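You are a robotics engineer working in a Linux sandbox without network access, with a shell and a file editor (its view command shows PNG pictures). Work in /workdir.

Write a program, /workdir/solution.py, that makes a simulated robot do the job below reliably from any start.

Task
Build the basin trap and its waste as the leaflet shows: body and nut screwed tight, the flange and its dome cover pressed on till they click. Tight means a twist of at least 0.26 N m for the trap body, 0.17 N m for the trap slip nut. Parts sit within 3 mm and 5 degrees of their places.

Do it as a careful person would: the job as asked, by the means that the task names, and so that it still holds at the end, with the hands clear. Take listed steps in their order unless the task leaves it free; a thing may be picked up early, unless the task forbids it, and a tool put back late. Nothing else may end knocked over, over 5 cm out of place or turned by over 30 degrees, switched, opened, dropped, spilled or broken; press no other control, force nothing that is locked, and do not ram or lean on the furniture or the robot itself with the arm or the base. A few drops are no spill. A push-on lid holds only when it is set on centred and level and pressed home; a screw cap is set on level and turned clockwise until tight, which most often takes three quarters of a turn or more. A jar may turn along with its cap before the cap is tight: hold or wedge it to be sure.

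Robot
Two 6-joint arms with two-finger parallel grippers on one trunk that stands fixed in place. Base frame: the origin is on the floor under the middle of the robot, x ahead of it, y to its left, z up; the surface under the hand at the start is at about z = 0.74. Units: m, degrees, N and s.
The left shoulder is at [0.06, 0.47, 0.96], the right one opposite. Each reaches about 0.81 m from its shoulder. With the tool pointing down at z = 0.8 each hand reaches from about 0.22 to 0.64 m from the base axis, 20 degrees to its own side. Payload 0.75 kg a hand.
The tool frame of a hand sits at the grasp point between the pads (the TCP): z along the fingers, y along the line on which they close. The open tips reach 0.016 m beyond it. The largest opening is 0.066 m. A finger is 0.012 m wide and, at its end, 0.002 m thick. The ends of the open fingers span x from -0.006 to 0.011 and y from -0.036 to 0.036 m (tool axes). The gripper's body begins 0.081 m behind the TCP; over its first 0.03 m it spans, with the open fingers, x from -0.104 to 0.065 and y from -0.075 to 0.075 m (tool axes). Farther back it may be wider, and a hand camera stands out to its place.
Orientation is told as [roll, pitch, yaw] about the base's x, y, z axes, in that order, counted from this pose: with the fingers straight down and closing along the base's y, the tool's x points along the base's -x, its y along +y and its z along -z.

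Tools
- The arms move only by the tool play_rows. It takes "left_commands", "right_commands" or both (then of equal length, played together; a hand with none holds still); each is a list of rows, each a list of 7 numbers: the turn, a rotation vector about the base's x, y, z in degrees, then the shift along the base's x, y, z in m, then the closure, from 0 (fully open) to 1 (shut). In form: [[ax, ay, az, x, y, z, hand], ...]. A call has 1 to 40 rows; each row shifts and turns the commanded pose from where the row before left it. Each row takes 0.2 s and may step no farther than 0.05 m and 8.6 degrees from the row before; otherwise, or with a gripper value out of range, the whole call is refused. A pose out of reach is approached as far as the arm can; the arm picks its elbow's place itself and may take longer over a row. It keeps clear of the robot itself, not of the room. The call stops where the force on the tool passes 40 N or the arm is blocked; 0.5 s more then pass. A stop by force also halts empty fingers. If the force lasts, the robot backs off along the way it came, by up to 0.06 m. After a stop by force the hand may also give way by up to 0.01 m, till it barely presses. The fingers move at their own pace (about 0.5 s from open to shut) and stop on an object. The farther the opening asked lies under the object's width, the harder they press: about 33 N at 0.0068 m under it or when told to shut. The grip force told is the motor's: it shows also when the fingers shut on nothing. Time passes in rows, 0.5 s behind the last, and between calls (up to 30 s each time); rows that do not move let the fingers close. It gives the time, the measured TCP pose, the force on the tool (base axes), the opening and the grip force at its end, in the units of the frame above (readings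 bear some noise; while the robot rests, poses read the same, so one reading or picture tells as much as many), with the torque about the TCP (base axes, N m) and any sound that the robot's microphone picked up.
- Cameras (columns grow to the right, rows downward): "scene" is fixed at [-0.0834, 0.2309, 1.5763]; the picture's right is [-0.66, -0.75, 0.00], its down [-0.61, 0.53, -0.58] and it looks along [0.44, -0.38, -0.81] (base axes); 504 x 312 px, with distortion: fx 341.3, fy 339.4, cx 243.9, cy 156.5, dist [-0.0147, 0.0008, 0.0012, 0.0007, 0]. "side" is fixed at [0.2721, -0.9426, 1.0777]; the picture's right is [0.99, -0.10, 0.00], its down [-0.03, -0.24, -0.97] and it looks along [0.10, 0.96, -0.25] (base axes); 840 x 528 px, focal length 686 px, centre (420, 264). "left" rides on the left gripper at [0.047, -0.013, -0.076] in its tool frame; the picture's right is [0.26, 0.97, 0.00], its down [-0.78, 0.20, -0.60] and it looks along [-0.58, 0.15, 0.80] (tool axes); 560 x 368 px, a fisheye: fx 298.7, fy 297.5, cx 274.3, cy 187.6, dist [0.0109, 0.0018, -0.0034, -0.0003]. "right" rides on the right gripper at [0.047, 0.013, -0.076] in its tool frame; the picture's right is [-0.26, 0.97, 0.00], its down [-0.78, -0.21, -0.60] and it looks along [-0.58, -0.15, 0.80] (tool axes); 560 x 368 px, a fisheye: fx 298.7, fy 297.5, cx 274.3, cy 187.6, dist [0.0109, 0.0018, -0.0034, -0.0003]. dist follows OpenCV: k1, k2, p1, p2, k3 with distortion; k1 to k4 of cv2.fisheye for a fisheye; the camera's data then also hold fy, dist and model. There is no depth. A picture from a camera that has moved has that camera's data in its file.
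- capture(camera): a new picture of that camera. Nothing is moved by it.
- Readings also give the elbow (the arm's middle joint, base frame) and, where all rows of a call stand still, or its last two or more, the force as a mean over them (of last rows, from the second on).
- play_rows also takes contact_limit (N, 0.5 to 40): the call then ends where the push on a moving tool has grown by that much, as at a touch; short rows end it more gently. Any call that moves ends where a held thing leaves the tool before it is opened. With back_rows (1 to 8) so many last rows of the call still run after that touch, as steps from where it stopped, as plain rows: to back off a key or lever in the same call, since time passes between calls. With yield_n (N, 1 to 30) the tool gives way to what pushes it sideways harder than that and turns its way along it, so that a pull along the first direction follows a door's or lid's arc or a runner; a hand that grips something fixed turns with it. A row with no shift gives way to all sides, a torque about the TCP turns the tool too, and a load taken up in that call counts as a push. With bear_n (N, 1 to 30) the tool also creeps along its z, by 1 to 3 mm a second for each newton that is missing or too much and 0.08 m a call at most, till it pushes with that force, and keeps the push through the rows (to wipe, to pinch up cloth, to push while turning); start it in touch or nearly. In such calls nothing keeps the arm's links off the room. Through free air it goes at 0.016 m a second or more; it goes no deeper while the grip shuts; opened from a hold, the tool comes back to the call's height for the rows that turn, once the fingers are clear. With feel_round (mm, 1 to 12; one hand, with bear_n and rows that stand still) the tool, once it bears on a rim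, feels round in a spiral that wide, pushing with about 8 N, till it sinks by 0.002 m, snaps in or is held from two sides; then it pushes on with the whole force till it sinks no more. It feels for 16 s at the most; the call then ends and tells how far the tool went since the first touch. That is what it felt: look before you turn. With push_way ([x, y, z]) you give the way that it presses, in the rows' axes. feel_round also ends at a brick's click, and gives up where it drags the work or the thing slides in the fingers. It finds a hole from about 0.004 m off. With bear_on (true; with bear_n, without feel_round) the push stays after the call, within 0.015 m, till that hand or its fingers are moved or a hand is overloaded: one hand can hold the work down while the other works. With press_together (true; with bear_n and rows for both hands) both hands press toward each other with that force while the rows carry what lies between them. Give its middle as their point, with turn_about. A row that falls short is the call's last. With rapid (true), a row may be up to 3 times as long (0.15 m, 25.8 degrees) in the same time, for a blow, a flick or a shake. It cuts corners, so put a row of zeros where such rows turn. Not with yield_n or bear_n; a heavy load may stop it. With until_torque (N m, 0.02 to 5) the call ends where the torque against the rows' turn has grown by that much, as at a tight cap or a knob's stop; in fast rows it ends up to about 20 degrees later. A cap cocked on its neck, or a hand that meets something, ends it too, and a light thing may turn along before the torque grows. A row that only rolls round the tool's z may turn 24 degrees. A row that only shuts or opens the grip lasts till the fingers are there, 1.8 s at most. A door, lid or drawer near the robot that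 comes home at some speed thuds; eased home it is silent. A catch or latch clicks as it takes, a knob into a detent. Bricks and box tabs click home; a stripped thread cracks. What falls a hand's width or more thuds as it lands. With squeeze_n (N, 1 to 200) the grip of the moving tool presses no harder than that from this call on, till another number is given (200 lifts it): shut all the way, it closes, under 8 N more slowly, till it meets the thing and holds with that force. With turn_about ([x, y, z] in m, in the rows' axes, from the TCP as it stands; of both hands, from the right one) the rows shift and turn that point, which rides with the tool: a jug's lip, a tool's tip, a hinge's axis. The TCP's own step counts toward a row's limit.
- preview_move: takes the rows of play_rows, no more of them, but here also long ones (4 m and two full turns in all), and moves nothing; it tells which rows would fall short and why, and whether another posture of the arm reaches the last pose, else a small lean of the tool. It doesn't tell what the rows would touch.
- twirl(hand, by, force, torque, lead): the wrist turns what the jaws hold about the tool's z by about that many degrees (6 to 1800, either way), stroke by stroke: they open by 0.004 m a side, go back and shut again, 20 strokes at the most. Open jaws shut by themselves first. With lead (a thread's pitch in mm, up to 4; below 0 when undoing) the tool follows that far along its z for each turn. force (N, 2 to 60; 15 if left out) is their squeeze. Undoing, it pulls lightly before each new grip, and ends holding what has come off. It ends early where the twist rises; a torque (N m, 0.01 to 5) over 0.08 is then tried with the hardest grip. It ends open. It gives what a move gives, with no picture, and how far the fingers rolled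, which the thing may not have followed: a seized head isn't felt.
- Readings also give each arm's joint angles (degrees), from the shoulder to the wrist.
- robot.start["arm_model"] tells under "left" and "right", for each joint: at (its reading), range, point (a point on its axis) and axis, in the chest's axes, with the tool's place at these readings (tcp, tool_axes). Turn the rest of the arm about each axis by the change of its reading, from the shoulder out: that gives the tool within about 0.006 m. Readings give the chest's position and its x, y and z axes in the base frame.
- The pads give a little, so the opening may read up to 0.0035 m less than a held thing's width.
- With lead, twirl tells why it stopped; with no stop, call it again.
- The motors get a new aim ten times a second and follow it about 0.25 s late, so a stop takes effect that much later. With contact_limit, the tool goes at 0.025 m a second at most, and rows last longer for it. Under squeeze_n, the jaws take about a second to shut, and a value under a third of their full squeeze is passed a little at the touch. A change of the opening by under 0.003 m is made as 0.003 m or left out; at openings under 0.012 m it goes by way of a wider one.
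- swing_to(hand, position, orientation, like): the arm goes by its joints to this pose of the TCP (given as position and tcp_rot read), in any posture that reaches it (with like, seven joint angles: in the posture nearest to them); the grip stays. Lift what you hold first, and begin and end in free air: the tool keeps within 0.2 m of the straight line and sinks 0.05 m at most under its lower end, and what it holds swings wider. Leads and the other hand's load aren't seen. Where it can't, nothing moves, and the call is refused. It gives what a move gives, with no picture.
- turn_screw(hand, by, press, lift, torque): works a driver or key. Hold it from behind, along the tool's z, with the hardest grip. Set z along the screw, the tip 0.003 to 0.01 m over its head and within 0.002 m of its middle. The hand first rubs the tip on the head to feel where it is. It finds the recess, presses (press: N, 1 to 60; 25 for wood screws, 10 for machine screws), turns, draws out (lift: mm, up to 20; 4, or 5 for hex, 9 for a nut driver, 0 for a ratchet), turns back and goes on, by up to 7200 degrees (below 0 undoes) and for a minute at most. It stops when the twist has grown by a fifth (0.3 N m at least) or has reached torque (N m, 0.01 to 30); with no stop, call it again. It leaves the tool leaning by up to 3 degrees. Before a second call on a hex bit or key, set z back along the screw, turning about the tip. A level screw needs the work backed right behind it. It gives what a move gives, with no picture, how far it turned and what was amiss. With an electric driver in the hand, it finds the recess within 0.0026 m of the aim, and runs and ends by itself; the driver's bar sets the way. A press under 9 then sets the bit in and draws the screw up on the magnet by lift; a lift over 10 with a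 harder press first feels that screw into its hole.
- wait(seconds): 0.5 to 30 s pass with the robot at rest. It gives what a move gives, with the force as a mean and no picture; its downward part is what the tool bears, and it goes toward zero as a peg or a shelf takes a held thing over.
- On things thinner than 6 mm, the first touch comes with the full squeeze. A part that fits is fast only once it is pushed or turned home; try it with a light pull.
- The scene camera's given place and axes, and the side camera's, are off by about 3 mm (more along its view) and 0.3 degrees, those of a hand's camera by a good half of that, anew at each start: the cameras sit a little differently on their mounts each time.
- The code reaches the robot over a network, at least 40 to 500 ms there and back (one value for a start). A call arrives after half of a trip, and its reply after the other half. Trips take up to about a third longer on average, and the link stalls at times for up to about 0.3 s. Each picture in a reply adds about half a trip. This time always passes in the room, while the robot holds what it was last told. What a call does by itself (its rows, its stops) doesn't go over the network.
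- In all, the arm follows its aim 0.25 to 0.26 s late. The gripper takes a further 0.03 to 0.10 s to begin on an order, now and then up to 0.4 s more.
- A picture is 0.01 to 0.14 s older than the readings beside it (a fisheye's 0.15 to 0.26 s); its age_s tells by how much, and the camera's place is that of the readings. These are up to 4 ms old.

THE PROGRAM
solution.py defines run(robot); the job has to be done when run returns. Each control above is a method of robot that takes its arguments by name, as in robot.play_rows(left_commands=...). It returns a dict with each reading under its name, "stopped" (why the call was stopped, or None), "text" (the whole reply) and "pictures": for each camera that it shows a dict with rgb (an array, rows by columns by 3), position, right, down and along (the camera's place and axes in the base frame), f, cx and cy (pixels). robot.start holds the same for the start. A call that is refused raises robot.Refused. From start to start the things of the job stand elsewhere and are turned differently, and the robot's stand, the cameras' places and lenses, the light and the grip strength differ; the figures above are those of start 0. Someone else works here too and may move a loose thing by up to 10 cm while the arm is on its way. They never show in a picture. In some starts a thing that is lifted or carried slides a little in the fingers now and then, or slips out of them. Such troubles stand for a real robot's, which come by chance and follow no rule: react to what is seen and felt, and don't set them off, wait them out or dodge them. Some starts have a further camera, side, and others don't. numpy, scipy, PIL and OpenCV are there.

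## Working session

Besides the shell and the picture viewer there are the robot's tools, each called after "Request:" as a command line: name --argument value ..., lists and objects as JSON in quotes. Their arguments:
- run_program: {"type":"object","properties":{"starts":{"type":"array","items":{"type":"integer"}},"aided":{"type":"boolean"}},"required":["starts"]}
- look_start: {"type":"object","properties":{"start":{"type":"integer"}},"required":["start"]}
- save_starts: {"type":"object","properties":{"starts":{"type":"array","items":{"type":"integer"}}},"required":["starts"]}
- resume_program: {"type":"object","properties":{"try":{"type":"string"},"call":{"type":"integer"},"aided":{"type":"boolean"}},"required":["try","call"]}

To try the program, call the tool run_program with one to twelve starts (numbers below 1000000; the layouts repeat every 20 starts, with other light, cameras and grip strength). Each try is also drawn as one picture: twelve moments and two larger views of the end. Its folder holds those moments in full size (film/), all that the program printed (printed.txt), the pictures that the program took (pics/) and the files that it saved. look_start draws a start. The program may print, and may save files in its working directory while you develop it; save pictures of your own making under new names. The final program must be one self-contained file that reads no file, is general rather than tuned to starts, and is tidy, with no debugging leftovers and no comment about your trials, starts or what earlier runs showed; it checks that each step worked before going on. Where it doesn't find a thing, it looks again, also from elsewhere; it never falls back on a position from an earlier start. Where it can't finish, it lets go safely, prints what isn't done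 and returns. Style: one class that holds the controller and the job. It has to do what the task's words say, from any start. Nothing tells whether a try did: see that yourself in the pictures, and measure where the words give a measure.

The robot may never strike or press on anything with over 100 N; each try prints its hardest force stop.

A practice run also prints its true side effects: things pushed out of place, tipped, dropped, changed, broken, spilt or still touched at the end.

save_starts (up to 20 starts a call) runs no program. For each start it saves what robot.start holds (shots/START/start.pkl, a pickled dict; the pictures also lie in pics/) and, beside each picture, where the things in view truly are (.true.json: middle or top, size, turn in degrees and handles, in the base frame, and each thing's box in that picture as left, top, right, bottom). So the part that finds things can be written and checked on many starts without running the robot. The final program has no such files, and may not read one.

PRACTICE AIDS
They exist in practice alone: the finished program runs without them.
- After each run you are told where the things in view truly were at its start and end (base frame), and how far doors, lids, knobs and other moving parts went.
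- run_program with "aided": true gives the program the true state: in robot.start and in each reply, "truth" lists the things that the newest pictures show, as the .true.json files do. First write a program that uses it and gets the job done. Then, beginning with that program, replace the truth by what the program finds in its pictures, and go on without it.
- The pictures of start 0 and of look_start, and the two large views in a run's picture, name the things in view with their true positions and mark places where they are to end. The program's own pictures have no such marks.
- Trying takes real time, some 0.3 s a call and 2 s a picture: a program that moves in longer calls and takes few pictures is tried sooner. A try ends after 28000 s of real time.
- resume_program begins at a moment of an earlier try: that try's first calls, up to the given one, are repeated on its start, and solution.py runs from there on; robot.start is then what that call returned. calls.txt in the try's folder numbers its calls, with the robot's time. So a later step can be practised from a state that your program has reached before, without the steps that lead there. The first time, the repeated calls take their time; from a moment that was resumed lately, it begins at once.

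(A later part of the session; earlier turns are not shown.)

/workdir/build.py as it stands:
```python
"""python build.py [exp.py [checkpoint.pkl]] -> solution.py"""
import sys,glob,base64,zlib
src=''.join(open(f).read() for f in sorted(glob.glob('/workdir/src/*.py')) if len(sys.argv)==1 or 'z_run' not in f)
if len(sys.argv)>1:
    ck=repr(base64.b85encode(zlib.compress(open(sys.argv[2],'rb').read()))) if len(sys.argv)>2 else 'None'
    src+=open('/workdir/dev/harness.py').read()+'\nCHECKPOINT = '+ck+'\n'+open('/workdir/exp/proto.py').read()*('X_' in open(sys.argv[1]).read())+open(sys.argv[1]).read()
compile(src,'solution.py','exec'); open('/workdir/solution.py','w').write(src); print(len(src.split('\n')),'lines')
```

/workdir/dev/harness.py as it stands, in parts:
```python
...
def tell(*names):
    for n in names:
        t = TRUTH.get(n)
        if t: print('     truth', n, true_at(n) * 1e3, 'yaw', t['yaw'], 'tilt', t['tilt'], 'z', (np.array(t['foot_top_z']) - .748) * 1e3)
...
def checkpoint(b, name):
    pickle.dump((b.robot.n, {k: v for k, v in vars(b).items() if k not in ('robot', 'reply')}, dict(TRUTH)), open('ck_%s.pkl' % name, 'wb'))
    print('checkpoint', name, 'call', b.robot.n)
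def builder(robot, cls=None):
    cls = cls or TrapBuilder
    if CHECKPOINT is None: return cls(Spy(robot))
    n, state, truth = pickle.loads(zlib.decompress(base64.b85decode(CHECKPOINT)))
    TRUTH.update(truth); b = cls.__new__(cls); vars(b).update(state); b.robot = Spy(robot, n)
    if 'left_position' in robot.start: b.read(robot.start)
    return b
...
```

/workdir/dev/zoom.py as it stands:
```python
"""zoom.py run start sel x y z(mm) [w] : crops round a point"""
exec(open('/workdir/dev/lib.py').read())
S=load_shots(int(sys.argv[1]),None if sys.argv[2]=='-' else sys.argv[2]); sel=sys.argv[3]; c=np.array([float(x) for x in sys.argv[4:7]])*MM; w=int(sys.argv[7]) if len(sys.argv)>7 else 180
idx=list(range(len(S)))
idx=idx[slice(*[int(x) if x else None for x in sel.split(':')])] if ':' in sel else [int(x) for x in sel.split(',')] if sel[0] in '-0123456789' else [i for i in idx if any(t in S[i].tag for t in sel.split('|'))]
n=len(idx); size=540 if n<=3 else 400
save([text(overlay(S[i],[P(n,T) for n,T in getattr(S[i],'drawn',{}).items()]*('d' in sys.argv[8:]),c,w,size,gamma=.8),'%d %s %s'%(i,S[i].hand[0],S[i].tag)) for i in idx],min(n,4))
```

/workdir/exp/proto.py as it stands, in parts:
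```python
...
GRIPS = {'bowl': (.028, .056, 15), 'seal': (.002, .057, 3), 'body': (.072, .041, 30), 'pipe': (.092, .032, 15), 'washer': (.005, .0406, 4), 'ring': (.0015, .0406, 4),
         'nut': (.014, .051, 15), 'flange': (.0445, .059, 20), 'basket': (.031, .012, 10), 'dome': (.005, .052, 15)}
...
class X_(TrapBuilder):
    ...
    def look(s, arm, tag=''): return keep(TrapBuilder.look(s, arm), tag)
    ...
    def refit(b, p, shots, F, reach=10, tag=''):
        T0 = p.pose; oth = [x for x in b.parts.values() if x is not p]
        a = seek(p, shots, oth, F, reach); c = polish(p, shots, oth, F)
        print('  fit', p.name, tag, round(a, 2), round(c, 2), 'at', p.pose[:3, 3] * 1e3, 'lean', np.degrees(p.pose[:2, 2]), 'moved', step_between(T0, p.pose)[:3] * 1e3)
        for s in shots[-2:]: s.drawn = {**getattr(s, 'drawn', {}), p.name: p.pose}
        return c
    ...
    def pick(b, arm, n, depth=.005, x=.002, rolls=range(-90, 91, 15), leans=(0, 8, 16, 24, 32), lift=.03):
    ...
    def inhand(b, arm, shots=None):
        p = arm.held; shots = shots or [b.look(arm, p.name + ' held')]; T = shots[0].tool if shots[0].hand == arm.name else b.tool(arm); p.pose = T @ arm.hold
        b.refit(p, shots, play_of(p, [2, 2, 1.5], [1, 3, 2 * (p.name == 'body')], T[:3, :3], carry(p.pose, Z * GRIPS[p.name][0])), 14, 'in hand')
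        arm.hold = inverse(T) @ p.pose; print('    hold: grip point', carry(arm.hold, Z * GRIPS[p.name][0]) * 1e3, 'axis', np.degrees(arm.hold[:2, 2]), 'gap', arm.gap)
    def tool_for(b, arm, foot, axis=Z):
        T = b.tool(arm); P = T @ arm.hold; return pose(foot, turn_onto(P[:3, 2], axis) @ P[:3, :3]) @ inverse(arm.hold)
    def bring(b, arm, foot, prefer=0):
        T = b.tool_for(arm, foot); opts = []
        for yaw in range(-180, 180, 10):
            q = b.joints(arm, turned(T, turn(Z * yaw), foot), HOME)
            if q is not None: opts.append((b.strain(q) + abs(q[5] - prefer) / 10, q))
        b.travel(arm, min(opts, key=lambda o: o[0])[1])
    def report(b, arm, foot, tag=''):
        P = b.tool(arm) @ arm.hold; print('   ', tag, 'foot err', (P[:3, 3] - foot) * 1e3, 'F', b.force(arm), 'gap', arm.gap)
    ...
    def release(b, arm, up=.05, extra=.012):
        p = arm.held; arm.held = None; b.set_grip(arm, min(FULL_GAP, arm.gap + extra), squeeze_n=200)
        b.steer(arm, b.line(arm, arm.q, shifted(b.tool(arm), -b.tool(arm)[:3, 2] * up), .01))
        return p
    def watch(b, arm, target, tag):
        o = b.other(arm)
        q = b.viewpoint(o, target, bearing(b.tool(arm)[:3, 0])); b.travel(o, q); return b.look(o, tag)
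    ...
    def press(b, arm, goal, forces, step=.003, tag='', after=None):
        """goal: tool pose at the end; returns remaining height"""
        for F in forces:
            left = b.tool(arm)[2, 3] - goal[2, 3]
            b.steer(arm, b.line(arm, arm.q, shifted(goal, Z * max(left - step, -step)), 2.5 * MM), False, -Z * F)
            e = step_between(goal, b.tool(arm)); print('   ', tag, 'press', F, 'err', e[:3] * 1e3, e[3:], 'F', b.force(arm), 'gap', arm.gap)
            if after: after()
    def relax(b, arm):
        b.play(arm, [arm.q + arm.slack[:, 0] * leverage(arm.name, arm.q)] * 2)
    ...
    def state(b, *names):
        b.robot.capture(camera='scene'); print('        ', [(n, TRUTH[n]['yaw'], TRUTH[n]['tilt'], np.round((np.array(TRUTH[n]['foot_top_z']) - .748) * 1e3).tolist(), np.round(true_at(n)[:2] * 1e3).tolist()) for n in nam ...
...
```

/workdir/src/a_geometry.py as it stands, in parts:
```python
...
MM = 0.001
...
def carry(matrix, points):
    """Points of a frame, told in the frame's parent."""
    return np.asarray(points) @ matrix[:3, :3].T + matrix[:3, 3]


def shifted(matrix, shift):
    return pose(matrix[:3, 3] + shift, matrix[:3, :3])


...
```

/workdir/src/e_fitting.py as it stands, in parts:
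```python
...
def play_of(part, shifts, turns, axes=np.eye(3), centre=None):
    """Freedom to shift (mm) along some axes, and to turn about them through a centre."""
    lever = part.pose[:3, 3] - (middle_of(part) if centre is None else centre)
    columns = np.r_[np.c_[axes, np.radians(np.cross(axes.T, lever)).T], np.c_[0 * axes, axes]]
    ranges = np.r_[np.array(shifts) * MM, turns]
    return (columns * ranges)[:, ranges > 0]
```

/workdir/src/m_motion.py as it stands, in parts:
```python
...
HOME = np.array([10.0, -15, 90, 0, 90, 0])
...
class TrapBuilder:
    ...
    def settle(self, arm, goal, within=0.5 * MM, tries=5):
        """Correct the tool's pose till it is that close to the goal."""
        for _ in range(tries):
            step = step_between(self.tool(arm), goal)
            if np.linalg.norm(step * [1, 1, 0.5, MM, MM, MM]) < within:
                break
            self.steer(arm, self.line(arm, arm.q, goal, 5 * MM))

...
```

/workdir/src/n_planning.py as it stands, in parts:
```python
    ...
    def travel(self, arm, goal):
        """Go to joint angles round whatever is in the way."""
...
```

Request:
resume_program --try "025_start0" --call 746 --aided true

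```text
start 0: the program ran to its end; ended at 1266 s after 80 calls; force stops 0; side effects: none; picture: runs/026_start0/film.png
truly, at the start (base frame, m): trap bowl middle [0.298, -0.126, 0.773], turned -74.0 degrees; large trap seal middle [0.319, 0.054, 0.757], turned -91.0 degrees; trap inlet pipe middle [0.5, -0.082, 0.8], turned 155.0 degrees; trap cone washer middle [0.386, 0.153, 0.758], turned -91.0 degrees; trap slip ring middle [0.306, 0.155, 0.756], turned -91.0 degrees; hair catcher basket middle [0.533, 0.115, 0.767], turned -171.0 degrees; trap body middle [0.484, -0.222, 0.789], turned -91.0 degrees; trap slip nut middle [0.294, -0.03, 0.76], turned -161.0 degrees; basin waste flange middle [0.452, -0.327, 0.771], turned -118.0 degrees; waste dome cover middle [0.359, -0.381, 0.747], turned -157.0 degrees; teal work board middle [0.392, -0.072, 0.753], turned -91.0 degrees; basin trap leaflet middle [0.686, -0.196, 0.873], turned -87.0 degrees
truly, at the end (base frame, m): trap bowl middle [0.356, -0.014, 0.773], turned 87.0 degrees; large trap seal middle [0.355, -0.014, 0.786], turned 66.0 degrees; trap inlet pipe middle [0.357, -0.014, 0.866], turned -16.0 degrees; hair catcher basket middle [0.358, -0.014, 0.944], turned 159.0 degrees; trap body middle [0.346, -0.023, 0.829], turned -135.0 degrees; trap slip nut middle [0.356, -0.014, 0.872], turned 164.0 degrees; basin waste flange middle [0.356, -0.014, 0.926], turned -77.0 degrees; waste dome cover middle [0.359, -0.381, 0.747], turned -157.0 degrees; teal work board middle [0.392, -0.072, 0.753], turned -91.0 degrees; basin trap leaflet middle [0.686, -0.196, 0.873], turned -87.0 degrees
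asket in hand 0.23 0.83 at [137.41 189.64  30.33] lean [-0.4   1.02] moved [ 0.47 -0.38  0.13]
    hold: grip point [ 3.76  0.44 13.38] axis [-7.25  0.49] gap 0.0109
     truth basket [137.71 189.43  50.  ] yaw -171.0 tilt 0 z [30. 69.]
  fit basket in hand 0.21 0.54 at [-35.97  57.65 212.98] lean [ 0.72 -3.19] moved [-0.28  0.83  1.87]
    hold: grip point [ 2.76  0.14 11.67] axis [-10.26  -0.27] gap 0.0109
  fit flange  0.18 0.65 at [-35.56  57.83 155.19] lean [0. 0.] moved [ 0.29 -0.69  0.25]
         [('basket', 159.0, 1, [213.0, 252.0], [-35.0, 56.0]), ('flange', -77.0, 0, [155.0, 201.0], [-37.0, 57.0])]
     foot err [-0.08  0.14  2.7 ] F [-2.2  1.8 -1.1] gap 0.0109
checkpoint basketover call 804
     press 0 err [ 0.3  -0.38 37.89] [-0.07  0.    0.07] F [ 5.3 -6.7  2.1] gap 0.0109
         [('basket', 159.0, 2, [197.0, 236.0], [-35.0, 57.0]), ('flange', -77.0, 0, [155.0, 201.0], [-37.0, 57.0])]
     press 0 err [ 0.52  0.26 32.5 ] [ 0.17 -0.1   0.06] F [ 2.2 -5.4  1.2] gap 0.0109
         [('basket', 159.0, 2, [192.0, 231.0], [-35.0, 57.0]), ('flange', -77.0, 0, [155.0, 201.0], [-36.0, 57.0])]
     press 0 err [ 0.13  0.83 28.69] [0.02 0.04 0.1 ] F [-1.1  1.3 -1.4] gap 0.0109
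         [('basket', 159.0, 2, [187.0, 227.0], [-35.0, 58.0]), ('flange', -77.0, 0, [155.0, 201.0], [-36.0, 57.0])]
     press 0 err [-0.48 -0.11 24.16] [0.14 0.11 0.08] F [-2.8  4.7 -3.4] gap 0.0109
         [('basket', 159.0, 2, [183.0, 223.0], [-36.0, 57.0]), ('flange', -77.0, 0, [155.0, 201.0], [-36.0, 56.0])]
     press 0 err [ 0.63  0.09 20.49] [0.   0.   0.04] F [ 2.5 -4.6  0.9] gap 0.0109
         [('basket', 159.0, 2, [179.0, 219.0], [-35.0, 57.0]), ('flange', -77.0, 0, [155.0, 201.0], [-36.0, 57.0])]
     press 0 err [-0.08  0.77 18.23] [-0.2  -0.09  0.1 ] F [ 2.  -2.  -0.1] gap 0.0109
         [('basket', 159.0, 2, [177.0, 217.0], [-35.0, 58.0]), ('flange', -77.0, 0, [155.0, 201.0], [-36.0, 57.0])]
     press 0 err [ 0.32  0.17 17.68] [-0.31 -0.27  0.01] F [ 1.4 -2.3  1.2] gap 0.0109
         [('basket', 159.0, 1, [177.0, 216.0], [-35.0, 57.0]), ('flange', -77.0, 0, [155.0, 201.0], [-36.0, 57.0])]
     press 3 err [ 0.01  0.47 17.36] [-0.26 -0.23  0.1 ] F [ 2.8 -3.2  4.5] gap 0.0109
         [('basket', 159.0, 0, [177.0, 216.0], [-36.0, 58.0]), ('flange', -77.0, 0, [155.0, 201.0], [-37.0, 57.0])]
         [('basket', 159.0, 0, [177.0, 216.0], [-35.0, 57.0]), ('flange', -77.0, 0, [155.0, 201.0], [-37.0, 57.0])]
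checkpoint basket call 826
cpu 3.4 calls 128 pictures 33
```

```bash
cd /workdir && cat runs/026_start0/printed.txt | cut -c1-400 | head -42; python dev/zoom.py 26 0 "flange|basket side|basket in|basket over" -37 59 195 240 d
```

```text
         [('flange', -77.0, 0, [156.0, 202.0], [-37.0, 57.0]), ('pipe', -16.0, 0, [66.0, 171.0], [-37.0, 57.0])]
  fit flange  0.21 0.59 at [-35.72  58.51 155.19] lean [0. 0.] moved [ 1.29  1.14 -0.81]
     press 0 err [-0.01  0.45  9.22] [ 0.37 -0.3   0.01] F [3.4 2.9 5.4] gap 0.0441
         [('flange', -77.0, 0, [156.0, 202.0], [-37.0, 57.0]), ('pipe', -16.0, 0, [66.0, 171.0], [-37.0, 57.0])]
['stopped', 'text', 'time', 'left_position', 'left_tcp_rot', 'left_ft_force', 'left_torque', 'left_finger_gap', 'left_grasp_force', 'left_joint angles', 'left_elbow', 'right_position', 'right_tcp_rot', 'right_ft_force', 'right_torque', 'right_finger_gap', 'right_grasp_force', 'right_joint angles', 'right_elbow', "right joints allow a turn about the tool's z of", 'chest position', 'chest axes', 'tr
     press 4 err [-0.12  0.34  9.22] [ 0.32 -0.18 -0.  ] F [-1.5  0.1  3.4] gap 0.0441
         [('flange', -77.0, 0, [156.0, 202.0], [-37.0, 57.0]), ('pipe', -16.0, 0, [66.0, 171.0], [-37.0, 57.0])]
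     press 8 err [-0.6  -0.58  9.34] [ 0.1  -0.04 -0.  ] F [-2.2 -3.3  3.3] gap 0.0441
         [('flange', -77.0, 0, [156.0, 202.0], [-37.0, 57.0]), ('pipe', -16.0, 0, [66.0, 171.0], [-37.0, 57.0])]
     press 12 err [-0.41 -0.27  9.24] [ 0.17 -0.08  0.  ] F [-1.5 -2.   7.5] gap 0.0441
         [('flange', -77.0, 0, [156.0, 202.0], [-37.0, 57.0]), ('pipe', -16.0, 0, [66.0, 171.0], [-37.0, 57.0])]
     press 16 err [-0.3  -0.45  9.04] [ 0.24 -0.13 -0.  ] F [-3.3 -5.7 10. ] gap 0.0441
         [('flange', -77.0, 0, [156.0, 202.0], [-37.0, 57.0]), ('pipe', -16.0, 0, [66.0, 171.0], [-37.0, 57.0])]
     press 20 err [0.37 0.13 9.23] [ 0.15 -0.18 -0.01] F [ 2.2  4.4 20.9] gap 0.0441
         [('flange', -77.0, 0, [156.0, 202.0], [-36.0, 57.0]), ('pipe', -16.0, 0, [66.0, 171.0], [-37.0, 57.0])]
   [768] SOUND ['heard: snap']
     press 24 err [0.26 0.33 8.13] [ 0.1  -0.06  0.  ] F [ 1.   1.2 21.3] gap 0.0441
         [('flange', -77.0, 0, [155.0, 201.0], [-37.0, 57.0]), ('pipe', -16.0, 0, [66.0, 171.0], [-37.0, 57.0])]
     press 28 err [-0.2  -0.15  8.13] [ 0.29 -0.26  0.01] F [-1.8 -1.7 22.2] gap 0.0441
         [('flange', -77.0, 0, [155.0, 201.0], [-37.0, 57.0]), ('pipe', -16.0, 0, [66.0, 171.0], [-37.0, 57.0])]
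     press 32 err [-0.12 -0.07  8.03] [ 0.2  -0.12 -0.  ] F [ 3.   3.7 31.1] gap 0.0441
         [('flange', -77.0, 0, [155.0, 201.0], [-37.0, 57.0]), ('pipe', -16.0, 0, [66.0, 171.0], [-37.0, 57.0])]
         [('flange', -77.0, 0, [155.0, 201.0], [-37.0, 57.0]), ('pipe', -16.0, 0, [66.0, 171.0], [-37.0, 57.0])]
  fit flange  0.2 0.64 at [-35.84  58.52 154.95] lean [0. 0.] moved [ 1.17  1.15 -0.05]
checkpoint flange call 782
pick basket roll 0 lean 8 clear 27.1
  fit basket  0.25 0.8 at [136.9  190.46   0.  ] lean [0. 0.] moved [-1.14 -0.06  0.  ]
  at grasp [-0.82 -0.63 -0.21]
  gap 0.0109 force 17.7
  fit basket in hand 0.23 0.83 at [137.41 189.64  30.33] lean [-0.4   1.02] moved [ 0.47 -0.38  0.13]
    hold: grip point [ 3.76  0.44 13.38] axis [-7.25  0.49] gap 0.0109
     truth basket [137.71 189.43  50.  ] yaw -171.0 tilt 0 z [30. 69.]
  fit basket in hand 0.21 0.54 at [-35.97  57.65 212.98] lean [ 0.72 -3.19] moved [-0.28  0.83  1.87]
    hold: grip point [ 2.76  0.14 11.67] axis [-10.26  -0.27] gap 0.0109
  fit flange  0.18 0.65 at [-35.56  57.83 155.19] lean [0. 0.] moved [ 0.29 -0.69  0.25]
         [('basket', 159.0, 1, [213.0, 252.0], [-35.0, 56.0]), ('flange', -77.0, 0, [155.0, 201.0], [-37.0, 57.0])]
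     foot err [-0.08  0.14  2.7 ] F [-2.2  1.8 -1.1] gap 0.0109
checkpoint basketover call 804
     press 0 err [ 0.3  -0.38 37.89] [-0.07  0.    0.07] F [ 5.3 -6.7  2.1] gap 0.0109
         [('basket', 159.0, 2, [197.0, 236.0], [-35.0, 57.0]), ('flange', -77.0, 0, [155.0, 201.0], [-37.0, 57.0])]
     press 0 err [ 0.52  0.26 32.5 ] [ 0.17 -0.1   0.06] F [ 2.2 -5.4  1.2] gap 0.0109
         [('basket', 159.0, 2, [192.0, 231.0], [-35.0, 57.0]), ('flange', -77.0, 0, [155.0, 201.0], [-36.0, 57.0])]
```

View /workdir/v/a.png

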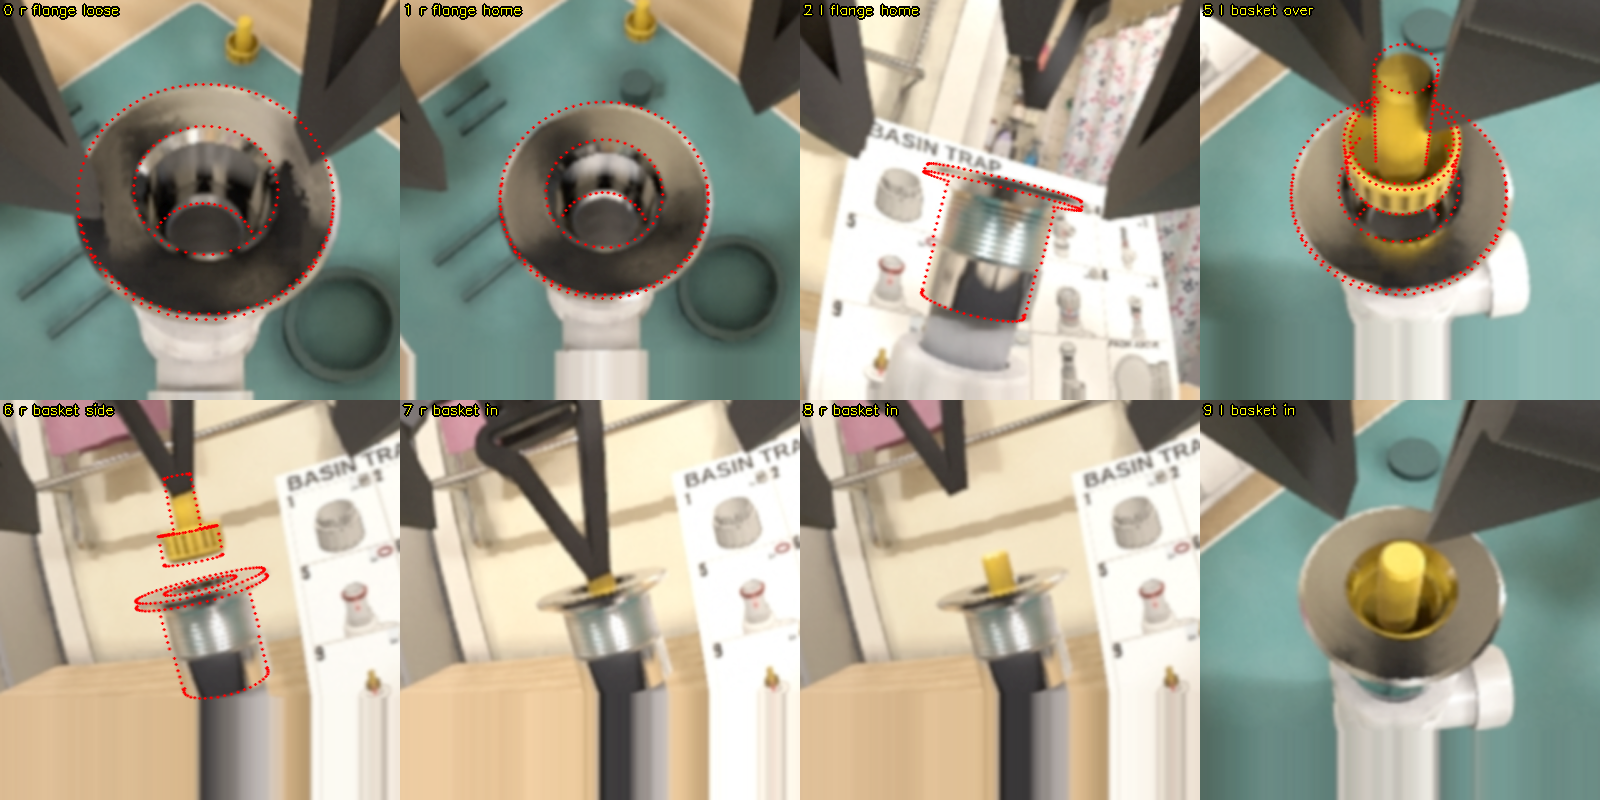

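```bash
cd /workdir && cat > exp/e6.py <<'E'
def experiment(robot):
    b=builder(robot,X_); L,R=b.arms; fl=b.parts['flange']; bk=b.parts['basket']; bk.pose=shifted(fl.pose,Z*.022); d=b.parts['dome']
    b.refit(bk,[b.look(L,'basket'),b.look(R,'basket')],play_of(bk,[2,2,1],[0,0,0])); b.travel(L,HOME); b.travel(R,HOME)
    GRIPS['dome']=(.005,.052,200)
    b.pick(R,'dome',depth=.003,x=.003,lift=.03); tell('dome'); top=carry(bk.pose,Z*.038)
    b.bring(R,top+Z*.012); s=b.look(R,'dome over'); o=b.watch(R,top,'dome side'); b.inhand(R,[s,o]); b.refit(bk,[o],play_of(bk,[2,2,1],[0,0,0])); top=carry(bk.pose,Z*.038); b.state('dome','basket')
    b.settle(R,b.tool_for(R,top+Z*.003),.4*MM); b.report(R,top); b.look(L,'dome side'); checkpoint(b,'domeover')
    b.press(R,b.tool_for(R,top-Z*.02),[0,0,0,0,3,6],step=.003,after=lambda:b.state('dome','basket')); b.look(L,'dome on'); checkpoint(b,'domeon')
    b.press(R,b.tool_for(R,top-Z*.02),[9,12,15,18,21,24,27],step=.003,after=lambda:b.state('dome','basket')); b.look(L,'dome pressed'); b.relax(R); b.release(R); b.look(L,'dome done'); b.look(R,'dome done'); b.state('dome','basket'); b.travel(R,HOME); b.travel(L,HOME)
E
python build.py exp/e6.py runs/026_start0/ck_basket.pkl
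```

```text
1027 lines
```

Request:
resume_program --try "026_start0" --call 826 --aided true

```text
start 0: the program ran to its end; ended at 1367 s after 60 calls; force stops 0; side effects: none; picture: runs/027_start0/film.png
truly, at the start (base frame, m): trap bowl middle [0.298, -0.126, 0.773], turned -74.0 degrees; large trap seal middle [0.319, 0.054, 0.757], turned -91.0 degrees; trap inlet pipe middle [0.5, -0.082, 0.8], turned 155.0 degrees; trap cone washer middle [0.386, 0.153, 0.758], turned -91.0 degrees; trap slip ring middle [0.306, 0.155, 0.756], turned -91.0 degrees; hair catcher basket middle [0.533, 0.115, 0.767], turned -171.0 degrees; trap body middle [0.484, -0.222, 0.789], turned -91.0 degrees; trap slip nut middle [0.294, -0.03, 0.76], turned -161.0 degrees; basin waste flange middle [0.452, -0.327, 0.771], turned -118.0 degrees; waste dome cover middle [0.359, -0.381, 0.747], turned -157.0 degrees; teal work board middle [0.392, -0.072, 0.753], turned -91.0 degrees; basin trap leaflet middle [0.686, -0.196, 0.873], turned -87.0 degrees
truly, at the end (base frame, m): trap bowl middle [0.356, -0.014, 0.773], turned 87.0 degrees; large trap seal middle [0.355, -0.015, 0.786], turned 67.0 degrees; trap inlet pipe middle [0.357, -0.014, 0.866], turned -15.0 degrees; hair catcher basket middle [0.357, -0.016, 0.944], turned 161.0 degrees; trap body middle [0.346, -0.024, 0.829], turned -135.0 degrees; trap slip nut middle [0.356, -0.014, 0.872], turned 165.0 degrees; basin waste flange middle [0.357, -0.014, 0.926], turned -77.0 degrees; waste dome cover middle [0.357, -0.016, 0.962], turned -15.0 degrees
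, 1, [208.0, 224.0], [-37.0, 56.0]), ('basket', 159.0, 1, [177.0, 216.0], [-37.0, 56.0])]
     press 0 err [-0.56 -0.9  12.84] [ 0.4  -0.17  0.12] F [-3.6 -5.2 -1.5] gap 0.0504
         [('dome', -27.0, 1, [207.0, 224.0], [-37.0, 56.0]), ('basket', 159.0, 1, [177.0, 216.0], [-37.0, 56.0])]
     press 0 err [-0.78 -0.73 12.85] [ 0.18 -0.02  0.12] F [-1.5 -1.9 -0.4] gap 0.0504
         [('dome', -27.0, 1, [207.0, 224.0], [-37.0, 56.0]), ('basket', 159.0, 1, [177.0, 216.0], [-37.0, 56.0])]
     press 3 err [-0.18 -0.21 12.54] [ 0.27 -0.2   0.12] F [3.4 3.8 4.5] gap 0.0504
         [('dome', -27.0, 1, [208.0, 223.0], [-37.0, 56.0]), ('basket', 159.0, 0, [177.0, 216.0], [-36.0, 56.0])]
     press 6 err [-0.58 -0.53 12.45] [ 0.08 -0.17  0.12] F [2.7 3.1 6.3] gap 0.0504
         [('dome', -27.0, 0, [208.0, 223.0], [-37.0, 56.0]), ('basket', 159.0, 0, [177.0, 216.0], [-37.0, 55.0])]
checkpoint domeon call 863
     press 9 err [-0.38 -0.22 12.13] [ 0.28 -0.3   0.  ] F [ 4.9  7.2 14.3] gap 0.0504
         [('dome', -27.0, 1, [207.0, 223.0], [-37.0, 56.0]), ('basket', 159.0, 0, [177.0, 216.0], [-37.0, 56.0])]
     press 12 err [-0.19  0.08 11.84] [ 0.2  -0.15 -0.  ] F [-0.7 -1.1 11.5] gap 0.0504
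         [('dome', -27.0, 0, [208.0, 223.0], [-37.0, 56.0]), ('basket', 159.0, 0, [177.0, 216.0], [-36.0, 56.0])]
     press 15 err [-0.09  0.19 10.03] [ 0.27 -0.08 -0.09] F [ 2.8  4.4 15.8] gap 0.05
         [('dome', -25.0, 0, [208.0, 223.0], [-37.0, 56.0]), ('basket', 159.0, 0, [177.0, 215.0], [-36.0, 56.0])]
   [870] SOUND ['heard: snap']
     press 18 err [-0.38  0.29  4.77] [-0.25  0.04  0.01] F [ 0.5  0.7 14.6] gap 0.0486
         [('dome', -15.0, 0, [206.0, 222.0], [-36.0, 56.0]), ('basket', 161.0, 0, [177.0, 216.0], [-36.0, 56.0])]
     press 21 err [-1.04 -0.39  4.55] [ 0.23 -0.15  0.02] F [ 3.   4.9 23.2] gap 0.0483
         [('dome', -15.0, 0, [206.0, 222.0], [-37.0, 55.0]), ('basket', 161.0, 0, [177.0, 216.0], [-37.0, 55.0])]
     press 24 err [-1.04 -0.6   4.56] [ 0.07 -0.05  0.02] F [-3.7 -5.6 16.6] gap 0.0486
         [('dome', -15.0, 0, [207.0, 222.0], [-37.0, 55.0]), ('basket', 161.0, 0, [177.0, 216.0], [-37.0, 55.0])]
     press 27 err [-1.05 -0.5   4.46] [ 0.   -0.    0.02] F [-3.9 -6.7 17.8] gap 0.0486
         [('dome', -15.0, 0, [207.0, 222.0], [-37.0, 55.0]), ('basket', 161.0, 0, [177.0, 216.0], [-37.0, 55.0])]
         [('dome', -15.0, 0, [207.0, 222.0], [-36.0, 55.0]), ('basket', 161.0, 0, [177.0, 216.0], [-36.0, 55.0])]
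cpu 2.0 calls 95 pictures 26
```

```bash
cd /workdir && cat runs/027_start0/printed.txt | cut -c1-170 | head -26; python dev/zoom.py 27 0 "dome over|dome side|dome on|dome pressed|dome done" -37 59 212 200 d
```

```text
  fit basket  0.21 0.58 at [-35.84  57.83 177.14] lean [0. 0.] moved [-0.28  0.   -0.05]
pick dome roll 0 lean 0 clear 1.5
  fit dome  0.18 0.68 at [ -26.34 -310.23   -8.5 ] lean [0. 0.] moved [0.49 0.23 0.  ]
  at grasp [-0.29 -0.23  0.36]
  gap 0.0504 force 33.1
  fit dome in hand 0.19 0.69 at [ -27.42 -311.19   23.43] lean [-1.41 -1.49] moved [-1.23 -0.97  1.12]
    hold: grip point [ 3.71 -0.55 11.95] axis [ 1.6  -1.12] gap 0.0504
     truth dome [ -28.58 -310.55   31.  ] yaw -157.0 tilt 0 z [23. 38.]
  fit dome in hand 0.22 0.76 at [-37.99  56.24 232.51] lean [-2.05 -0.71] moved [-0.13 -0.38 -0.09]
    hold: grip point [ 3.71 -0.09 12.03] axis [ 0.54 -0.29] gap 0.0504
  fit basket  0.39 0.9 at [-36.07  56.32 177.67] lean [0. 0.] moved [-0.23 -1.51  0.54]
         [('dome', -27.0, 3, [230.0, 249.0], [-39.0, 56.0]), ('basket', 159.0, 0, [177.0, 216.0], [-35.0, 57.0])]
     foot err [ 0.25 -0.08  3.23] F [3.9 5.1 2.6] gap 0.0504
checkpoint domeover call 850
     press 0 err [-0.15 -0.1  18.55] [-0.16  0.11  0.1 ] F [4.6 6.1 2.1] gap 0.0504
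         [('dome', -27.0, 1, [213.0, 229.0], [-37.0, 56.0]), ('basket', 159.0, 0, [177.0, 216.0], [-36.0, 57.0])]
     press 0 err [-0.23  0.14 13.05] [-0.04  0.15  0.11] F [2.5 1.9 0.4] gap 0.0504
         [('dome', -27.0, 1, [208.0, 224.0], [-37.0, 56.0]), ('basket', 159.0, 1, [177.0, 216.0], [-37.0, 56.0])]
     press 0 err [-0.56 -0.9  12.84] [ 0.4  -0.17  0.12] F [-3.6 -5.2 -1.5] gap 0.0504
         [('dome', -27.0, 1, [207.0, 224.0], [-37.0, 56.0]), ('basket', 159.0, 1, [177.0, 216.0], [-37.0, 56.0])]
     press 0 err [-0.78 -0.73 12.85] [ 0.18 -0.02  0.12] F [-1.5 -1.9 -0.4] gap 0.0504
         [('dome', -27.0, 1, [207.0, 224.0], [-37.0, 56.0]), ('basket', 159.0, 1, [177.0, 216.0], [-37.0, 56.0])]
     press 3 err [-0.18 -0.21 12.54] [ 0.27 -0.2   0.12] F [3.4 3.8 4.5] gap 0.0504
         [('dome', -27.0, 1, [208.0, 223.0], [-37.0, 56.0]), ('basket', 159.0, 0, [177.0, 216.0], [-36.0, 56.0])]
     press 6 err [-0.58 -0.53 12.45] [ 0.08 -0.17  0.12] F [2.7 3.1 6.3] gap 0.0504
         [('dome', -27.0, 0, [208.0, 223.0], [-37.0, 56.0]), ('basket', 159.0, 0, [177.0, 216.0], [-37.0, 55.0])]
```

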